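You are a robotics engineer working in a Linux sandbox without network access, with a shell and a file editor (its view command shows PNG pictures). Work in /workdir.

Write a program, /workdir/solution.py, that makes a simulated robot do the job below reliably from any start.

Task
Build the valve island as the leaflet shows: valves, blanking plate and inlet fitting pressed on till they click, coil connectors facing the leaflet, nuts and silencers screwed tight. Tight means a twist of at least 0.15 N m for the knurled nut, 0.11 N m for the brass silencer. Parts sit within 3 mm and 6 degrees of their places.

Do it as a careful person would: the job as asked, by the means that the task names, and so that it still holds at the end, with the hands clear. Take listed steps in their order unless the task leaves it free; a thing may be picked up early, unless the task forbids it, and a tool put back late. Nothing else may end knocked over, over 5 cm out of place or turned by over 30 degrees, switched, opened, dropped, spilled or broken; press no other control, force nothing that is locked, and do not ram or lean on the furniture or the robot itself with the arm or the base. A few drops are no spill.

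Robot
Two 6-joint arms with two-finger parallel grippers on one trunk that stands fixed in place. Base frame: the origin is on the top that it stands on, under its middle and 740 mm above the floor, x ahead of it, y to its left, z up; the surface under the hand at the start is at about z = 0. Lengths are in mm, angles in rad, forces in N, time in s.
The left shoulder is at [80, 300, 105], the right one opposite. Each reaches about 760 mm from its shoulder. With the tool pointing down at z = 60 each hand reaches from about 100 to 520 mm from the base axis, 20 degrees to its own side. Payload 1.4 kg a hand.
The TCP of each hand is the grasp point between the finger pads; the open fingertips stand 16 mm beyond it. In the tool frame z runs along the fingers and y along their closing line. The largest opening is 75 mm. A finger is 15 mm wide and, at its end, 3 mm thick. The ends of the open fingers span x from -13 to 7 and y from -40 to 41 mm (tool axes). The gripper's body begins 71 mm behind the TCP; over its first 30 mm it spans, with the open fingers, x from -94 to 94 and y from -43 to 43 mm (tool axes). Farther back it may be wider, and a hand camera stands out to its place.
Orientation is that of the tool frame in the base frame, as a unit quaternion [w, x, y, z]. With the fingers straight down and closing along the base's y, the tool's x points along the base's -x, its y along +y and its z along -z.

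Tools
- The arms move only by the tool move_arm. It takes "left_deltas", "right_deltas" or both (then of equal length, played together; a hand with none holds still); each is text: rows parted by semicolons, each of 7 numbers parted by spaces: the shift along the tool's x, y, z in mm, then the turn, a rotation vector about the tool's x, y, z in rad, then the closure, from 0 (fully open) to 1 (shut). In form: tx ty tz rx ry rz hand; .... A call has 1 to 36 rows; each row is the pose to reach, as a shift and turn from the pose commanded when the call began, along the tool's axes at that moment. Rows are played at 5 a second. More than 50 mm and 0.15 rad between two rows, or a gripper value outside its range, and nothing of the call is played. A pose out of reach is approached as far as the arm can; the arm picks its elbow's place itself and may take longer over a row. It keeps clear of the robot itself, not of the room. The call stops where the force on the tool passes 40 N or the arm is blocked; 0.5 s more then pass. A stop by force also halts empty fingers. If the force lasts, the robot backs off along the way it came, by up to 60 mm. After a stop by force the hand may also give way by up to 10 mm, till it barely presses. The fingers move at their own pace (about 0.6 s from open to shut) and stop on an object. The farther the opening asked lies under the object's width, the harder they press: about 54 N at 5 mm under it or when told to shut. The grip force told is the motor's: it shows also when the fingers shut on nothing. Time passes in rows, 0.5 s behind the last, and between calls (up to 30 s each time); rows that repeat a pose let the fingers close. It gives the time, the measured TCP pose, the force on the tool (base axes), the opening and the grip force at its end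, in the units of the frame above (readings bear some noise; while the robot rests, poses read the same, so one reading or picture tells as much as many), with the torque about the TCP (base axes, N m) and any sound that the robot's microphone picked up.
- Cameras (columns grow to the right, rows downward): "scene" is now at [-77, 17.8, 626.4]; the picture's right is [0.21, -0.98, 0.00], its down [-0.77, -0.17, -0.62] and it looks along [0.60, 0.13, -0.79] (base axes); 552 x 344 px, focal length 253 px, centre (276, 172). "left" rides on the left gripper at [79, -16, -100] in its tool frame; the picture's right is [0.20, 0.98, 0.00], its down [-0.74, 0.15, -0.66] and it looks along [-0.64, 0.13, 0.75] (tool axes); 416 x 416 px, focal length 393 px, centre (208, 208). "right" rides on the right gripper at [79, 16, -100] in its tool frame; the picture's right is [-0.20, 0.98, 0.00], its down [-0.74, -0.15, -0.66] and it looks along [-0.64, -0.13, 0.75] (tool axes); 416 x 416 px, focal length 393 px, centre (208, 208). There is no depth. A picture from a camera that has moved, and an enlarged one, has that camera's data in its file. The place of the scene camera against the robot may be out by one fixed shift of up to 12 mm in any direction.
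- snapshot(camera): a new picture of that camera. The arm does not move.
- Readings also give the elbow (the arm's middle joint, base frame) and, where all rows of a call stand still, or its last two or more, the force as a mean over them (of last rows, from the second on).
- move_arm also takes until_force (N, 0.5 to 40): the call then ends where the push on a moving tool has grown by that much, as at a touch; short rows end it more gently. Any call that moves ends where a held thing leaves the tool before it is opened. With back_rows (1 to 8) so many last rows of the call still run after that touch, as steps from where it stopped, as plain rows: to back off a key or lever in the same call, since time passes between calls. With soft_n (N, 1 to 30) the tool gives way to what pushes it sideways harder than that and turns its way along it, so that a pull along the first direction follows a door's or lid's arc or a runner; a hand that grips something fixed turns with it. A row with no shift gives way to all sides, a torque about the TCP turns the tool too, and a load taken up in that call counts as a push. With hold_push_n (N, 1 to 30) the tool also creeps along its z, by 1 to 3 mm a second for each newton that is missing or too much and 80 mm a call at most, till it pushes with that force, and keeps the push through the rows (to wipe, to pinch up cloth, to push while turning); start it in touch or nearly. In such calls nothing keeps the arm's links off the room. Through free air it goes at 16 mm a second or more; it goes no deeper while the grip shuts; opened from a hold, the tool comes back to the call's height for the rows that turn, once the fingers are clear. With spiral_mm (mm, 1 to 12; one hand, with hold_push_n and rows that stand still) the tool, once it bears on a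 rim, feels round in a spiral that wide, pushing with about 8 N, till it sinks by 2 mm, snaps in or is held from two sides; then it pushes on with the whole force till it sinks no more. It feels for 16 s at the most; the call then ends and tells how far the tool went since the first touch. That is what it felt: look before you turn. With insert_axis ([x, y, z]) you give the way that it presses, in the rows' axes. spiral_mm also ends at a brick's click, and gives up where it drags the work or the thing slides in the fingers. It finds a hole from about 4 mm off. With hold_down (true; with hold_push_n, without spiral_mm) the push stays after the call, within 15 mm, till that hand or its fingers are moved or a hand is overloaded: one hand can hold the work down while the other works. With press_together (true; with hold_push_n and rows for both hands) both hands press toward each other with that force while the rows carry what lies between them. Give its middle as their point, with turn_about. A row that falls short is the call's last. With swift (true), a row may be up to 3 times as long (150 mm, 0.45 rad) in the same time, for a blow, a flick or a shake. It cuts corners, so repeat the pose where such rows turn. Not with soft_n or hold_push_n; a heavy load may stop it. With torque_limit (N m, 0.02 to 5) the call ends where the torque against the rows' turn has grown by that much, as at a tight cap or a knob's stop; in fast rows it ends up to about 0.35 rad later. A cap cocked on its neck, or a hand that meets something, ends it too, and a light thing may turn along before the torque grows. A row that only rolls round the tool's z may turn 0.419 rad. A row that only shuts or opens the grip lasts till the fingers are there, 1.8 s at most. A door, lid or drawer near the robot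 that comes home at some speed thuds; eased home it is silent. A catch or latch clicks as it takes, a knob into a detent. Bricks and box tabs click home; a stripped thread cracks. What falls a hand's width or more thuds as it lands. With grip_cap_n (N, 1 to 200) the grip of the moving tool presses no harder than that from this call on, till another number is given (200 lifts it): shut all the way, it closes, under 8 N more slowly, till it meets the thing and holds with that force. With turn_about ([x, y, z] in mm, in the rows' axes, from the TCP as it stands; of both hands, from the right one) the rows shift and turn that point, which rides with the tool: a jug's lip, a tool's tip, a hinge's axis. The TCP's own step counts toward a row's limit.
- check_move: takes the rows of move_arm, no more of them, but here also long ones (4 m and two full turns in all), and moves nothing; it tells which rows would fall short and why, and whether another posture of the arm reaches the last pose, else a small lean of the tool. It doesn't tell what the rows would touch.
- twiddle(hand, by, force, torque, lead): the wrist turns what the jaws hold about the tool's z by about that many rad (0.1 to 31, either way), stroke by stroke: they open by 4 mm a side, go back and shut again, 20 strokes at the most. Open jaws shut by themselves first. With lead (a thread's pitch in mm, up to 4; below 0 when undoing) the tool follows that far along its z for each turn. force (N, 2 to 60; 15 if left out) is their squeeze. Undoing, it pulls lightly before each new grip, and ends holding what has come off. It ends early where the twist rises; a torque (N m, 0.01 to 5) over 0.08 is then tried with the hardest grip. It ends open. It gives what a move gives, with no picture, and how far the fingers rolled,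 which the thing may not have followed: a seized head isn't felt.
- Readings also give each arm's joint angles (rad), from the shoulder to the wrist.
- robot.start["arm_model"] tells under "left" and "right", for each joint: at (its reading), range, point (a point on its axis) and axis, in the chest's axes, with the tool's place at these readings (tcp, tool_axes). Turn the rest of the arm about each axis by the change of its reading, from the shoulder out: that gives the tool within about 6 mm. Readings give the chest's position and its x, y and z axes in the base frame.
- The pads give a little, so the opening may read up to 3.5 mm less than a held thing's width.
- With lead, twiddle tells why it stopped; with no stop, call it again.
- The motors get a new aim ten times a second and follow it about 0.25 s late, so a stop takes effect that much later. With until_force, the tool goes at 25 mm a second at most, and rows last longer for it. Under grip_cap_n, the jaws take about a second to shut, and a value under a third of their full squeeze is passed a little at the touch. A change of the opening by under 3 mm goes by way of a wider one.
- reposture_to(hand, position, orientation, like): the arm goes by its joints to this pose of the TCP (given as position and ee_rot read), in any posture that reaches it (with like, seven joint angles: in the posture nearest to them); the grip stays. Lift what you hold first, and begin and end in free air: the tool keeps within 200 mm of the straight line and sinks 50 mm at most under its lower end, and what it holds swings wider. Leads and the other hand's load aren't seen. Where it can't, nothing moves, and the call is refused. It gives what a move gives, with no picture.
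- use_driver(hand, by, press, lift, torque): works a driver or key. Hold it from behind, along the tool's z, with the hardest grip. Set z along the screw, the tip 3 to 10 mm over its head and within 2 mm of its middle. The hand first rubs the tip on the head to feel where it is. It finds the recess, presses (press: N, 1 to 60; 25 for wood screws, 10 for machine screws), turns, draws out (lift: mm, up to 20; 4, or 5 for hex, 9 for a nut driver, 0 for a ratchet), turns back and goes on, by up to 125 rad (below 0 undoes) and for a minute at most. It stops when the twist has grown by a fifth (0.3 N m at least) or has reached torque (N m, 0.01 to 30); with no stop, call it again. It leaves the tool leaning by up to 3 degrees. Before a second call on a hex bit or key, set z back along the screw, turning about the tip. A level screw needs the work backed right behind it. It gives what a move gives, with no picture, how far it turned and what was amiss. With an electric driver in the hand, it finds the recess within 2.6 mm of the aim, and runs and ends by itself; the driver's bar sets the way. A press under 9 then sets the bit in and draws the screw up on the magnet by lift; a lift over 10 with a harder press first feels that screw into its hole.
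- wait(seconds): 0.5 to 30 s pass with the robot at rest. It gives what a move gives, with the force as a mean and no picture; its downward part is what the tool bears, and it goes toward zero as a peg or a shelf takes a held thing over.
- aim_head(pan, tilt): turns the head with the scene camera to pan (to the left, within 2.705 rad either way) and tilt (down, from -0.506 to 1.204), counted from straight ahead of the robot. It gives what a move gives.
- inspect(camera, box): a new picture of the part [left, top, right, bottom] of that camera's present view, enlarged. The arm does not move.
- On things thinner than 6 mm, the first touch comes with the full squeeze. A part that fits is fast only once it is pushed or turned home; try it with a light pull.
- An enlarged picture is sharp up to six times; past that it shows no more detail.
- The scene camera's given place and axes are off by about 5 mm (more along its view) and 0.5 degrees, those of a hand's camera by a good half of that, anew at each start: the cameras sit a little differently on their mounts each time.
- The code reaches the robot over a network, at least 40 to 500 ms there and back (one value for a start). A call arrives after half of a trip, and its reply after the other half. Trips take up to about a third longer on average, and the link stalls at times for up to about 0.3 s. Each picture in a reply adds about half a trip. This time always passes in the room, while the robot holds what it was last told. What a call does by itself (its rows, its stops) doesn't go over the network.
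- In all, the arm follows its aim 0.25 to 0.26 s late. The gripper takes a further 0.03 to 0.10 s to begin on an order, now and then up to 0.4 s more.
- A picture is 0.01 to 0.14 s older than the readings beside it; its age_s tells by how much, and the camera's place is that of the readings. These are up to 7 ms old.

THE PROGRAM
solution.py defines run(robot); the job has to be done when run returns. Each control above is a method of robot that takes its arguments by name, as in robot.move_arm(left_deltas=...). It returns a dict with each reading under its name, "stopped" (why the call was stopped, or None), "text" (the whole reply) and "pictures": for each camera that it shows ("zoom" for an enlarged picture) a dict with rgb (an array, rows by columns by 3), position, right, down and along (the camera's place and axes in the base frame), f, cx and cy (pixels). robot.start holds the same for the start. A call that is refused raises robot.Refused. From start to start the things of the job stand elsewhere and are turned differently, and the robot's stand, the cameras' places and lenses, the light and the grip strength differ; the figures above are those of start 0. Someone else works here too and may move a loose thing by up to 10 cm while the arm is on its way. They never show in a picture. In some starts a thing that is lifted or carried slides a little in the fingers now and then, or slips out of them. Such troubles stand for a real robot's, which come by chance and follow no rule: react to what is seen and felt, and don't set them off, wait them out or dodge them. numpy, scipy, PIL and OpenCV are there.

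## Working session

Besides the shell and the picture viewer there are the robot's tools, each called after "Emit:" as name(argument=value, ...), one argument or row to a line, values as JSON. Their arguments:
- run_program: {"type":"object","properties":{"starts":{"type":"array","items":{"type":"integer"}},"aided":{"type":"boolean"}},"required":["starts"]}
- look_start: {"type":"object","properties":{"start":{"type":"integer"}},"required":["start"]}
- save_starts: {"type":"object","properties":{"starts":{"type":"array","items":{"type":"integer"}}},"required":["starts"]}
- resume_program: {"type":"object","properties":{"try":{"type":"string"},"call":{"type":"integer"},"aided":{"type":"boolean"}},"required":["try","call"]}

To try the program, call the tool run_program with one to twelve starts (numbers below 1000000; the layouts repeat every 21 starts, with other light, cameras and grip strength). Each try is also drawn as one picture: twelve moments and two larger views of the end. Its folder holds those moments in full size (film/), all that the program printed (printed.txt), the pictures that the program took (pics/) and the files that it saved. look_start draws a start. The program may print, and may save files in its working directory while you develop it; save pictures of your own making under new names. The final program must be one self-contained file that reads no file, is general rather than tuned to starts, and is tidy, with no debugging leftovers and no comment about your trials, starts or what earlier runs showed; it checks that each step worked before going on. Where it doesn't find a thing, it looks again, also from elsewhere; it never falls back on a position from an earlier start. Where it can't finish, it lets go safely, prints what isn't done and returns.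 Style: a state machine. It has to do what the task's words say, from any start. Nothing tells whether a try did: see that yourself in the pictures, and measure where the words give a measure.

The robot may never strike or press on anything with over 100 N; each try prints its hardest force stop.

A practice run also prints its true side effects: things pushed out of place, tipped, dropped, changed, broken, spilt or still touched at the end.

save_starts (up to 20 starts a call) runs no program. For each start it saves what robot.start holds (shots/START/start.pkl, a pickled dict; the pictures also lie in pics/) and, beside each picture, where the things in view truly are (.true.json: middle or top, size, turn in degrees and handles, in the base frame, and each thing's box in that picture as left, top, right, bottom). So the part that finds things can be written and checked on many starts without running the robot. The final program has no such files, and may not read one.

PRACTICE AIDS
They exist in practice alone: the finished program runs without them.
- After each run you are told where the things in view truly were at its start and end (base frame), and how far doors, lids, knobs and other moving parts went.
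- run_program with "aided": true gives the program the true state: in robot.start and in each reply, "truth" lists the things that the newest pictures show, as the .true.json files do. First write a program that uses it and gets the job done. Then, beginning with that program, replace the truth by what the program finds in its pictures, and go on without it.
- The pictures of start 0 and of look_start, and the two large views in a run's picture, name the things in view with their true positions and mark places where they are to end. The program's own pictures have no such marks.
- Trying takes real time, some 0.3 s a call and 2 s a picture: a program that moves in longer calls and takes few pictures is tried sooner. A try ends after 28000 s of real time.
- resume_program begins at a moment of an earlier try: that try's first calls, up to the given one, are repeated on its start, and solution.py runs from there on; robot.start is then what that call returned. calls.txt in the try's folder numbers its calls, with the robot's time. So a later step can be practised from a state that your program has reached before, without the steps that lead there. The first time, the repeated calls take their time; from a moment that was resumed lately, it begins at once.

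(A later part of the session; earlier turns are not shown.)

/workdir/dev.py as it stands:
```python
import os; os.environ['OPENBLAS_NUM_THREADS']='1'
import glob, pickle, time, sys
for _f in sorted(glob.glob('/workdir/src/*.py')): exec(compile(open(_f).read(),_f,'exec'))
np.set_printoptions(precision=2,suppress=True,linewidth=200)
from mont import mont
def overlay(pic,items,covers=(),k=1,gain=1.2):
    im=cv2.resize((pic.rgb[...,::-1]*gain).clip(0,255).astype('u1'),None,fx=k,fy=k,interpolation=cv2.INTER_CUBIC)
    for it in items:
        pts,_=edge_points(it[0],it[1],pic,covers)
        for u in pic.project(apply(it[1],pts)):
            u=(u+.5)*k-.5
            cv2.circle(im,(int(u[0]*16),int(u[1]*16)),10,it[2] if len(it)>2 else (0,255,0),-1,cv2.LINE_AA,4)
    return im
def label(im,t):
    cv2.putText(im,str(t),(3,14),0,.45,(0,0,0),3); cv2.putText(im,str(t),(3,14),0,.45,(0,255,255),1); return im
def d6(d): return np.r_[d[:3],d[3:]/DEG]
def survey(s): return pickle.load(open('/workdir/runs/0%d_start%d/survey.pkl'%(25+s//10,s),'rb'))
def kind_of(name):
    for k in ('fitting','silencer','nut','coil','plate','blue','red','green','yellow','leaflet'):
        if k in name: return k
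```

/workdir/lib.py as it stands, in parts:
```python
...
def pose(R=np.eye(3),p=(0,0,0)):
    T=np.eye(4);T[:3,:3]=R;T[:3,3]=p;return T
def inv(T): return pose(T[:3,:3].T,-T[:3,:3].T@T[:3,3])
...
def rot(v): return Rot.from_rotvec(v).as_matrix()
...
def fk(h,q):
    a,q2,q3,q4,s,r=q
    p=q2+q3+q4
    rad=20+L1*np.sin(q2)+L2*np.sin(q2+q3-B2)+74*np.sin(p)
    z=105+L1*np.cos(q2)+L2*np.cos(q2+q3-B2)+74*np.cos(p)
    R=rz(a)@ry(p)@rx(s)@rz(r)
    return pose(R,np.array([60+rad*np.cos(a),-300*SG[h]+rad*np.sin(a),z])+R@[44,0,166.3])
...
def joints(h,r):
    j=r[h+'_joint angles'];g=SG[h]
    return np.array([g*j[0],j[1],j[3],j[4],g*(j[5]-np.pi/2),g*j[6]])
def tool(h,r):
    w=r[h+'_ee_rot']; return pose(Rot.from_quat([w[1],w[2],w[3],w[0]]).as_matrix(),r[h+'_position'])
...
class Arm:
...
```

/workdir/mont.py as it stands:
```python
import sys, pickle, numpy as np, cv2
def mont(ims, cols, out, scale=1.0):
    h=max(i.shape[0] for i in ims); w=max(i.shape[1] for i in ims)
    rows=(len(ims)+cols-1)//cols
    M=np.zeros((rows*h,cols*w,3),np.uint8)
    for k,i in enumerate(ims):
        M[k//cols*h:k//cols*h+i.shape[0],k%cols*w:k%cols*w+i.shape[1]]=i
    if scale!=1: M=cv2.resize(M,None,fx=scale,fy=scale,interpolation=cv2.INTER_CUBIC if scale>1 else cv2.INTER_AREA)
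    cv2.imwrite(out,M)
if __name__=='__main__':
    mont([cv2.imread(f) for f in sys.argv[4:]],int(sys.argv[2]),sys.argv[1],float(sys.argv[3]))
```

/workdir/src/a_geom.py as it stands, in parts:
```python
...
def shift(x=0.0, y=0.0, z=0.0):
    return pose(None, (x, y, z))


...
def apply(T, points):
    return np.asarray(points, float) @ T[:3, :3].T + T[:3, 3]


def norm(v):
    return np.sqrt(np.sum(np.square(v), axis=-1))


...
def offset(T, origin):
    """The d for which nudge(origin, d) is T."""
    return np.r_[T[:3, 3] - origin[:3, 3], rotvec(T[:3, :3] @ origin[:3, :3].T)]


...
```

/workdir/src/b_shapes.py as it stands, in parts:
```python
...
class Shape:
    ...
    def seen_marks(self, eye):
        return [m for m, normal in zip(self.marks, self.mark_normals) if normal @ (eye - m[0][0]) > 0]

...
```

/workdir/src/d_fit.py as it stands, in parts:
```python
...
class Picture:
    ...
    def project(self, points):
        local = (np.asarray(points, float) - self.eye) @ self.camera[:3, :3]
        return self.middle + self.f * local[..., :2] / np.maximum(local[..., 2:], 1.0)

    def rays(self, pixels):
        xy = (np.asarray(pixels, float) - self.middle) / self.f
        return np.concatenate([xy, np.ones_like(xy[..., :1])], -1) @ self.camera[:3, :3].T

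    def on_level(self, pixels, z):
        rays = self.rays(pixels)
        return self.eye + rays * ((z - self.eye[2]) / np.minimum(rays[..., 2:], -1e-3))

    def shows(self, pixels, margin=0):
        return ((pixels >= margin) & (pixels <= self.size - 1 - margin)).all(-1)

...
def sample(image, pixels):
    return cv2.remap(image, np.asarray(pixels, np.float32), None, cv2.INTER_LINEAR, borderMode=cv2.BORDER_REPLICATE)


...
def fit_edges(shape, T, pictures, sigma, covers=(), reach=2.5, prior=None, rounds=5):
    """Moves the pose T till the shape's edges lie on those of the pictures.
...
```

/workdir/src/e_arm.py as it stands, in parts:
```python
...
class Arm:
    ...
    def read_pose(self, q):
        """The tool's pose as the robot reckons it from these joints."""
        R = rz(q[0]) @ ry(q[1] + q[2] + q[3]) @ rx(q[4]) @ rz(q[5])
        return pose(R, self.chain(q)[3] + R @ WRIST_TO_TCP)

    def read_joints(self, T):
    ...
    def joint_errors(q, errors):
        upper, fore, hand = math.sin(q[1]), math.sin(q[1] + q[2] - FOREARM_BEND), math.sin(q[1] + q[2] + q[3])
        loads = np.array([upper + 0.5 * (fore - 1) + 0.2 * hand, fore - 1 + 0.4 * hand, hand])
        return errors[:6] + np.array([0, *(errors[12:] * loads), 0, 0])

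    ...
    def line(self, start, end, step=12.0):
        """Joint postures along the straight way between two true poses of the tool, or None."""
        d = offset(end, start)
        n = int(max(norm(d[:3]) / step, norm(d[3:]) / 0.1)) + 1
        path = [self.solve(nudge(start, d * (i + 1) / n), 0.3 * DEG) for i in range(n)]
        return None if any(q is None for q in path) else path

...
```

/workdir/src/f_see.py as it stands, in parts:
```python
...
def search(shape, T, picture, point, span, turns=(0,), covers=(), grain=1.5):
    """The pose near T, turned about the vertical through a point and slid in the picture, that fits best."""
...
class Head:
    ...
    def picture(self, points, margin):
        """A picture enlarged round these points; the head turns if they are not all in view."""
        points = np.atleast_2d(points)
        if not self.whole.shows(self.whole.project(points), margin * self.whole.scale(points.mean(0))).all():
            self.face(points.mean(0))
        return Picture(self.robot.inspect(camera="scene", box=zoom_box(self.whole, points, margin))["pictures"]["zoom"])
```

View /workdir/tmp/b.png

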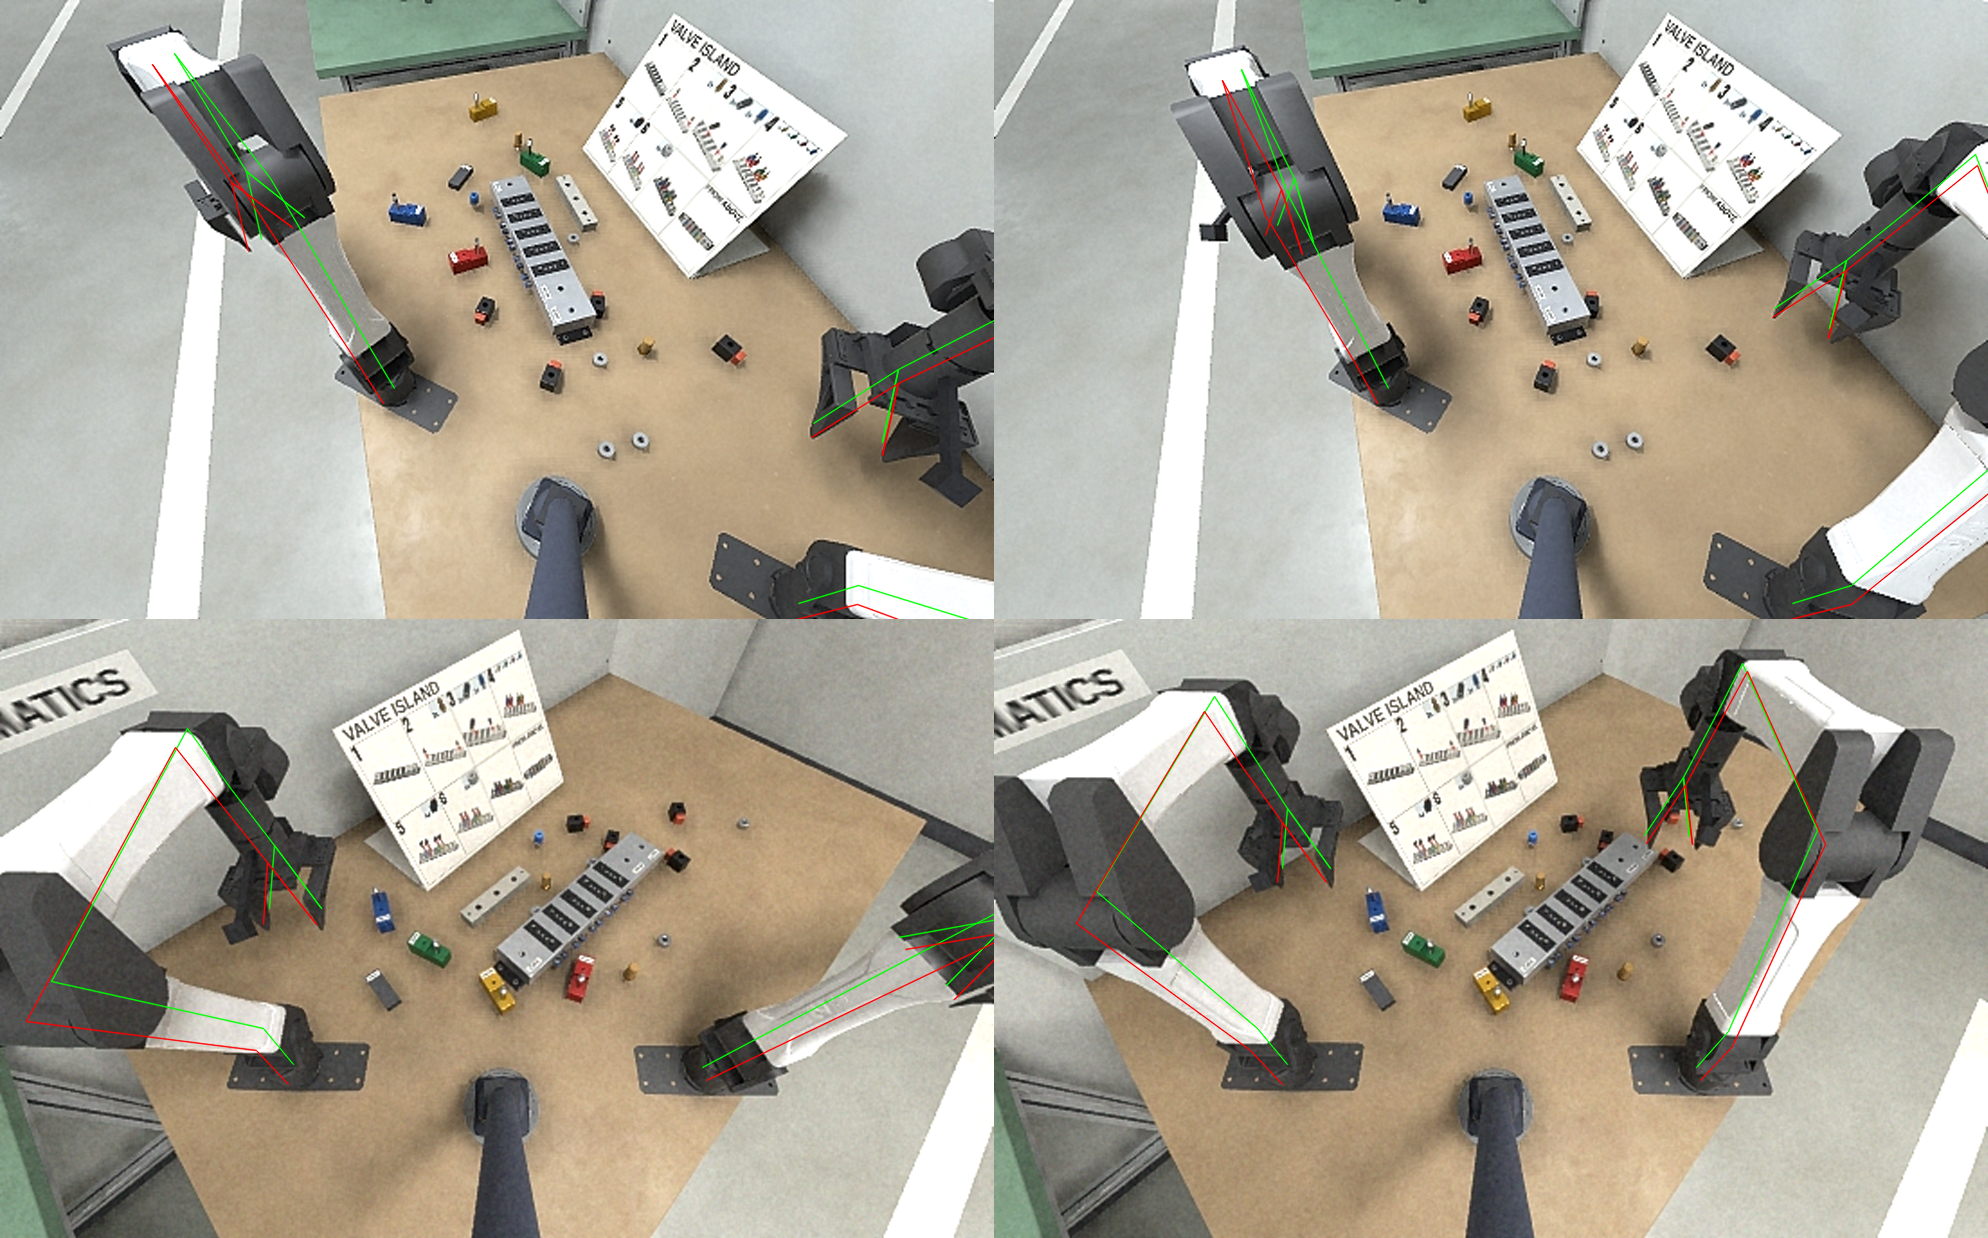

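```bash
cd /workdir; cat > t11.py <<'E'
from dev import *
import lib
from scipy.optimize import least_squares
np.set_printoptions(precision=1)
for d in sorted(glob.glob('runs/009*')):
    h,rec=pickle.load(open(d+'/rec.pkl','rb'))
    TT=[lib.tool(h,r[2]) for r in rec]
    dd=np.array([d6(offset(T,lib.fk(h,lib.joints(h,r[2])))) for T,r in zip(TT,rec)]); print('told-fk',dd.mean(0),abs(dd).max(0))
    X=inv(lib.tool(h,rec[0][2]))@rec[0][3]
    TT=[r[3]@inv(X) for r in rec]
    good=[i for i,r in enumerate(rec) if r[5]>.75 and i>0]
    class R: start=pickle.load(open('shots/0/start.pkl','rb'))
    A=Arm(R,h)
    for name,on in (('base',[0,0,0]),('base+tilt',[0,1,0]),('read',[1,0,0]),('read+tilt',[1,1,0]),('read+tilt+sag',[1,1,1])):
        sig=np.r_[[.15]*6,[25]*3,[3]*3,[.005]*3,[.01*on[1]+1e-7]*3,[.02*on[2]+1e-7]*3]
        def res(y):
            x=y*sig;out=[]
            for i in good:
                q=A.read_joints(shift(*x[6:9])@TT[i] if on[0] else TT[i])
                T=pose(rot(x[15:18]),x[6:9]*(1-on[0]))@A.read_pose(q+A.joint_errors(q,np.r_[x[:6],np.zeros(6),x[18:21]]))@pose(rot(x[12:15]),x[9:12])
                out.append(offset(rec[i][4]@inv(X),T)/[.5,.5,.5,.003,.003,.003])
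            return np.r_[np.concatenate(out),y]
        s=least_squares(res,np.zeros(len(sig)),loss='cauchy',f_scale=3); x=s.x*sig
        e=s.fun[:-len(sig)].reshape(-1,6)*[.5,.5,.5,.17,.17,.17]
        print('  %-13s'%name,round(s.cost),'off',x[:6]/DEG,'sh',x[6:9],'tool',x[9:12],x[15:]/DEG,np.round(1.48*np.median(abs(e),0),2).tolist())
E
python3 t11.py
```

```text
told-fk [-0.  0.  0.  0.  0. -0.] [0.5 0.6 0.5 0.1 0.1 0.1]
  base          712 off [-0.5  0.1  0.1 -6.5 -0.3  1.2] sh [-21.9   2.   -2.3] tool [ 0.2 -0.6  2.3] [ 0.  0.  0.  0. -0.  0.] [0.69, 1.2, 0.45, 0.18, 0.24, 0.18]
  base+tilt     698 off [-0.6 -0.5  0.2 -6.7 -0.1  1.2] sh [-22.5   3.3  -2.9] tool [ 0.2 -0.4  1.9] [ 0.4  0.5  0.1 -0.   0.   0. ] [0.82, 1.17, 0.39, 0.06, 0.22, 0.18]
  read          719 off [-0.6 -0.1  0.3 -6.5 -0.4  1.2] sh [-20.7   1.9  -2.4] tool [ 0.2 -0.6  2.4] [ 0. -0.  0.  0. -0.  0.] [0.93, 1.52, 0.61, 0.12, 0.24, 0.17]
  read+tilt     707 off [-4.8 -0.5  0.3 -6.8 -0.1  1.1] sh [-0.5 -0.2 -3. ] tool [ 0.2 -0.4  1.9] [0.4 0.5 4.2 0.  0.  0. ] [0.88, 1.19, 0.36, 0.07, 0.22, 0.18]
  read+tilt+sag 697 off [-1.8 -0.5  1.7 -7.9 -0.1  1.1] sh [-14.1   2.3   1.9] tool [ 0.  -0.3  2.7] [ 0.3  0.1  1.2  0.5 -0.5  1. ] [0.78, 1.22, 0.44, 0.11, 0.19, 0.19]
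told-fk [-0.  -0.   0.1  0.  -0.  -0. ] [0.6 0.5 0.6 0.1 0.1 0.1]
  base          249 off [-0.  -0.1  0.  -3.5  1.1  0.1] sh [-18.2  -3.1  -6.1] tool [-1.1  0.6 -4.2] [-0. -0.  0. -0.  0.  0.] [0.77, 0.95, 0.93, 0.3, 0.2, 0.24]
  base+tilt     205 off [ 0.2  0.5 -0.2 -3.5  0.7  0.4] sh [-16.9  -6.2  -7.2] tool [-1.2  0.3 -3.2] [-0.3 -0.6 -0.   0.   0.   0. ] [0.56, 0.89, 0.75, 0.21, 0.27, 0.25]
  read          263 off [ 0.  -0.2 -0.2 -3.2  1.2  0.1] sh [-17.8  -3.   -7.1] tool [-1.1  0.6 -4. ] [-0. -0.  0. -0. -0.  0.] [0.75, 1.09, 0.92, 0.35, 0.22, 0.25]
  read+tilt     210 off [ 1.1  0.6 -0.2 -3.4  0.7  0.4] sh [-11.9  -4.9  -7.3] tool [-1.2  0.3 -2.9] [-0.2 -0.8 -0.9  0.   0.   0. ] [0.52, 0.94, 0.68, 0.19, 0.26, 0.24]
  read+tilt+sag 195 off [ 0.4  0.5  0.5 -4.   0.7  0.3] sh [-14.3  -5.4  -4.8] tool [-1.1  0.4 -2.6] [-0.3 -0.9 -0.3  0.7  0.7  0.5] [0.4, 0.79, 0.6, 0.23, 0.23, 0.24]
told-fk [-0.1  0.   0.  -0.   0.  -0. ] [0.5 0.5 0.6 0.1 0.2 0.2]
  base          290 off [-0.2 -0.   0.3 -3.8  1.   0.2] sh [-21.3  -1.6  -4. ] tool [-1.  -3.   0.2] [-0. -0.  0. -0.  0.  0.] [0.77, 0.94, 0.98, 0.21, 0.31, 0.25]
  base+tilt     256 off [ 0.   0.5  0.2 -3.9  0.6  0.4] sh [-20.1  -4.5  -5.2] tool [-1.1 -3.3  1.1] [-0.3 -0.5 -0.1  0.  -0.   0. ] [0.6, 0.93, 0.9, 0.22, 0.31, 0.19]
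  read          304 off [-0.2 -0.1  0.1 -3.5  1.1  0.2] sh [-20.8  -1.6  -4.8] tool [-0.9 -3.1  0.5] [-0. -0. -0. -0. -0.  0.] [0.79, 0.92, 1.11, 0.23, 0.33, 0.24]
  read+tilt     261 off [ 0.9  0.6  0.1 -3.7  0.7  0.4] sh [-14.7  -3.3  -5.2] tool [-1.1 -3.3  1.4] [-0.2 -0.7 -1.   0.   0.   0. ] [0.56, 1.0, 1.03, 0.21, 0.3, 0.2]
  read+tilt+sag 251 off [ 0.3  0.5  0.7 -4.3  0.7  0.4] sh [-17.5  -3.8  -2.4] tool [-1.  -3.2  1.9] [-0.2 -0.7 -0.4  0.5  0.7  0.6] [0.51, 0.96, 1.02, 0.24, 0.28, 0.2]
told-fk [ 0.   0.   0.1 -0.  -0.  -0. ] [0.5 0.6 0.6 0.1 0.2 0.2]
  base          600 off [-0.4 -0.1  1.1 -7.5 -0.4  1.2] sh [-27.2  18.5   1. ] tool [-3.2 -1.3  1.3] [ 0.  0. -0.  0. -0.  0.] [1.03, 1.5, 0.75, 0.22, 0.19, 0.18]
  base+tilt     579 off [-0.5 -0.4  0.7 -7.2 -0.1  1.1] sh [-27.5  20.9  -2.6] tool [-3.1 -1.   1. ] [0.5 0.4 0.1 0.  0.  0. ] [0.99, 1.36, 0.55, 0.17, 0.16, 0.18]
  read          604 off [-0.4 -0.4  0.6 -6.7 -0.2  1.1] sh [-26.   18.1  -1.9] tool [-3.2 -1.4  2. ] [ 0. -0.  0.  0. -0.  0.] [1.09, 1.68, 0.85, 0.13, 0.25, 0.21]
  read+tilt     590 off [-2.1 -0.2  0.4 -6.7  0.1  1. ] sh [-18.1  18.5  -3.9] tool [-3.1 -1.1  1.8] [ 0.4 -0.   1.6  0.  -0.   0. ] [0.93, 1.59, 0.54, 0.15, 0.2, 0.16]
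  read+tilt+sag 580 off [-1.  -0.5  1.9 -7.9  0.2  0.9] sh [-22.1  19.6   0.5] tool [-3.3 -0.8  2. ] [ 0.5 -0.2  0.5  0.7 -0.1  0.9] [1.13, 1.36, 0.47, 0.15, 0.18, 0.17]
```

```bash
cd /workdir
cat >> src/f_see.py <<'E'


def paint(shape, T, picture, corner, size):
    """The shape's colours, as numbers from 1 on, in a window of the picture."""
    canvas = np.zeros((size[1], size[0]), np.uint8)
    eye = apply(inv(T), picture.eye)
    patches = [(s.corners, s.colour) for s in shape.back_to_front(eye)]
    for corners, colour in patches:
        pixels = ((picture.project(apply(T, corners)) - corner) * 16).astype(np.int32)
        cv2.fillConvexPoly(canvas, cv2.convexHull(pixels), COLOURS.index(colour) + 1, shift=4)
    return canvas
E
sed -i '/^def paint/,$d' src/f_see.py
cat > t12.py <<'E'
from dev import *
def cast(shape,T,p,pix):
    eye=apply(inv(T),p.eye); rays=p.rays(pix)@T[:3,:3]; best=np.full(len(pix),np.inf); col=np.full(len(pix),'',object)
    for s in shape.solids:
        room=s.planes[:,3]-s.planes[:,:3]@eye; pace=rays@s.planes[:,:3].T; t=room/np.where(abs(pace)<1e-9,1e-9,pace)
        a=np.where(pace<0,t,0).max(1); b=np.where(pace>=0,t,1e9).min(1); m=(a<b)&(a<best); best[m]=a[m]; col[m]=s.colour
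    P=eye+rays*np.minimum(best,1e5)[:,None]
    for ring,c in shape.seen_marks(eye):
        e=np.roll(ring,-1,0)-ring; m=(np.cross(e[None],P[:,None]-ring[None])[...,2]>0).all(1)&(abs(P[:,2]-ring[0,2])<.6); col[m]=c+'_mark'
    return col
S={}; TR={}
for s in range(20):
    D=survey(s); M=D['M']; p=D['man']
    g=np.dstack(np.meshgrid(np.arange(-220,221,8.),np.r_[-130:-75:5.,70:100:5.],[0])).reshape(-1,3); px=p.project(apply(M,g)); px=px[p.shows(px)]
    tab=np.median(sample(p.rgb,px[None])[0],0); print(s,tab,end=';')
    TR[s]=[]
    for t in D['truth']:
        k=kind_of(t['name'])
        if k=='leaflet': continue
        T=pose(rz(t['yaw']*DEG),(*t['centre'][:2],M[2,3])); sh=SHAPES[k]
        if t['tilt']>5: TR[s].append((k,None,t)); continue
        p=min(D['tiles'],key=lambda a:norm(a[0]-apply(inv(M),T[:3,3])[:2]))[1]
        T1=search(sh,T,p,apply(T,sh.centre),22,grain=1); T1=pose(T[:3,:3],p.on_level(p.project(T1[:3,3]),M[2,3]))
        f=fit_edges(sh,T1,[p],[5,5,1,.003,.003,.03]); TR[s].append((k,f.T,t))
        if f.support<.6: continue
        u=p.project(apply(f.T,sh.corners)); lo,hi=u.min(0).astype(int)-4,u.max(0).astype(int)+5
        pix=np.dstack(np.meshgrid(np.arange(lo[0],hi[0]),np.arange(lo[1],hi[1]))).reshape(-1,2); pix=pix[p.shows(pix)]
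        col=cast(sh,f.T,p,pix); ok=np.all([cast(sh,f.T,p,pix+d)==col for d in((1,0),(-1,0),(0,1),(0,-1))],0)
        v=np.log((p.rgb[pix[:,1],pix[:,0]]/tab+.12)/1.12)@np.array([[0.33, 0.34, 0.33], [1.0, 0, -1.0], [-0.5, 1.0, -0.5]]).T
        for c in set(col): S.setdefault((c,k if c and k not in VALVE_COLOURS else ''),[]).append(v[ok&(col==c)])
print()
for k in sorted(S):
    v=np.vstack(S[k]); q=np.percentile(v,[3,16,50,84,97],axis=0); print('%-26s'%str(k),len(v),q[:,0],q[:,1],q[:,2])
pickle.dump(TR,open('tmp/TR.pkl','wb'))
E
python3 t12.py
```

```text
0 [152. 132. 109.];1 [117. 100.  76.];2 [119. 101.  78.];3 [115.  93.  71.];4 [121.  95.  68.];5 [136. 119.  94.];6 [136. 118.  93.];7 [112. 104.  83.];8 [128. 100.  72.];9 [153. 128.  97.];10 [117. 104.  90.];11 [132. 111.  81.];12 [127. 112.  90.];13 [146. 126. 104.];14 [107.  88.  67.];15 [127. 107.  82.];16 [97. 82. 64.];17 [107.  89.  66.];18 [140. 119.  89.];19 [130. 114.  89.];
('', '')                   701026 [-0.82 -0.36 -0.12  0.02  0.17] [-0.29 -0.02  0.01  0.03  0.07] [-0.04 -0.01  0.    0.01  0.03]
('black', 'coil')          121520 [-1.55 -1.28 -0.98 -0.76 -0.4 ] [-0.33 -0.3  -0.13  0.06  0.24] [-0.09 -0.05 -0.02  0.01  0.06]
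('black_mark', '')         1135 [-1.25 -1.08 -0.94 -0.82 -0.62] [-0.74 -0.42 -0.26  0.17  0.72] [-0.28 -0.13 -0.05  0.11  0.28]
('black_mark', 'coil')     4763 [-2.23 -2.2  -2.01 -1.79 -1.42] [-0.25 -0.17 -0.07  0.01  0.12] [-0.13 -0.07 -0.01  0.03  0.1 ]
('black_mark', 'fitting')  669 [-1.88 -1.68 -1.31 -0.87 -0.64] [-1.74 -1.57 -1.29 -1.05 -0.88] [-0.49 -0.24 -0.06  0.03  0.08]
('black_mark', 'nut')      5247 [-1.58 -1.24 -0.95 -0.33  0.31] [-0.4  -0.35 -0.28 -0.2  -0.04] [-0.08 -0.06 -0.03 -0.01  0.04]
('blue', '')               67905 [-1.18 -0.94 -0.63 -0.38 -0.15] [-1.29 -1.22 -1.02 -0.66 -0.31] [-0.14 -0.11 -0.09 -0.06 -0.04]
('blue', 'fitting')        8495 [-0.85 -0.69 -0.42  0.05  0.15] [-1.27 -1.19 -1.1  -0.9  -0.67] [-0.12 -0.1  -0.05  0.    0.02]
('brass', 'silencer')      33054 [-0.91 -0.66 -0.39 -0.04  0.08] [0.22 0.29 0.36 0.61 0.97] [0.05 0.07 0.09 0.17 0.29]
('green', '')              54372 [-1.31 -1.05 -0.74 -0.51 -0.27] [-0.63 -0.58 -0.4  -0.21 -0.05] [0.15 0.33 0.45 0.51 0.56]
('grey', 'plate')          44228 [-1.11 -0.83 -0.44 -0.36 -0.15] [-0.38 -0.36 -0.33 -0.16 -0.02] [-0.08 -0.06 -0.05 -0.03  0.01]
('orange', 'coil')         29160 [-1.05 -0.81 -0.43 -0.22  0.1 ] [0.16 0.44 0.61 0.71 0.81] [-0.26 -0.24 -0.21 -0.14 -0.06]
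('red', '')                58989 [-1.35 -1.09 -0.74 -0.5   0.16] [-0.3   0.55  0.75  0.92  1.11] [-0.54 -0.5  -0.42 -0.27 -0.05]
('steel', '')              26323 [-1.09 -0.76 -0.37 -0.01  0.62] [-0.97 -0.37 -0.25  0.23  0.88] [-0.38 -0.1  -0.03  0.1   0.42]
('steel', 'fitting')       2260 [-0.71 -0.56 -0.4  -0.26 -0.11] [-0.28 -0.11 -0.    0.05  0.1 ] [-0.05 -0.03 -0.    0.02  0.04]
('steel', 'nut')           39278 [-0.43 -0.31 -0.1   0.12  0.39] [-0.38 -0.36 -0.3  -0.05 -0.01] [-0.05 -0.04 -0.03 -0.01  0.01]
('white_mark', '')         12720 [-0.63 -0.01  0.46  0.6   0.74] [-0.41 -0.37 -0.33 -0.3  -0.22] [-0.06 -0.04 -0.03 -0.01  0.02]
('white_mark', 'plate')    2742 [-0.68 -0.01  0.45  0.59  0.76] [-0.4  -0.37 -0.34 -0.31 -0.26] [-0.05 -0.04 -0.03 -0.02  0.01]
('yellow', '')             58285 [-1.   -0.79 -0.45 -0.2  -0.01] [0.4  0.69 0.87 1.06 1.3 ] [0.13 0.24 0.32 0.39 0.48]
```

```bash
cd /workdir; cat >> t12.py <<'E'
pickle.dump(S,open('tmp/S.pkl','wb'))
E
python3 t12.py >/dev/null; cat > t11.py <<'E'
from dev import *
S=pickle.load(open('tmp/S.pkl','rb'))
C={('',''):(90,130,170),('black','coil'):(0,0,0),('blue',''):(255,0,0),('blue','fitting'):(255,200,0),('brass','silencer'):(200,0,200),('green',''):(0,160,0),('grey','plate'):(110,110,110),('orange','coil'):(0,140,255),('red',''):(0,0,220),('steel','nut'):(160,160,0),('white_mark','plate'):(255,150,200),('yellow',''):(0,220,220)}
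im=np.full((700,1400,3),255,'u1'); rng=np.random.default_rng(0)
for v in np.arange(-2,2,.25):
    c=(200,)*3 if v%.5 else (120,)*3
    for o in (0,700): cv2.line(im,(int(o+350+v*220),0),(int(o+350+v*220),700),c) if abs(v)<1.6 else 0
    cv2.line(im,(0,int(240-v*240)),(700,int(240-v*240)),c); cv2.line(im,(700,int(350-v*500)),(1400,int(350-v*500)),c)
for k,c in C.items():
    v=np.vstack(S[k]); v=v[rng.integers(0,len(v),5000)]
    for x,y in((350+v[:,1]*220,240-v[:,0]*240),(1050+v[:,1]*220,350-v[:,2]*500)): im[y.astype(int).clip(0,699),x.astype(int).clip(0,1399)]=c
cv2.imwrite('tmp/a.png',im)
E
python3 t11.py
```

```text
(no output)
```

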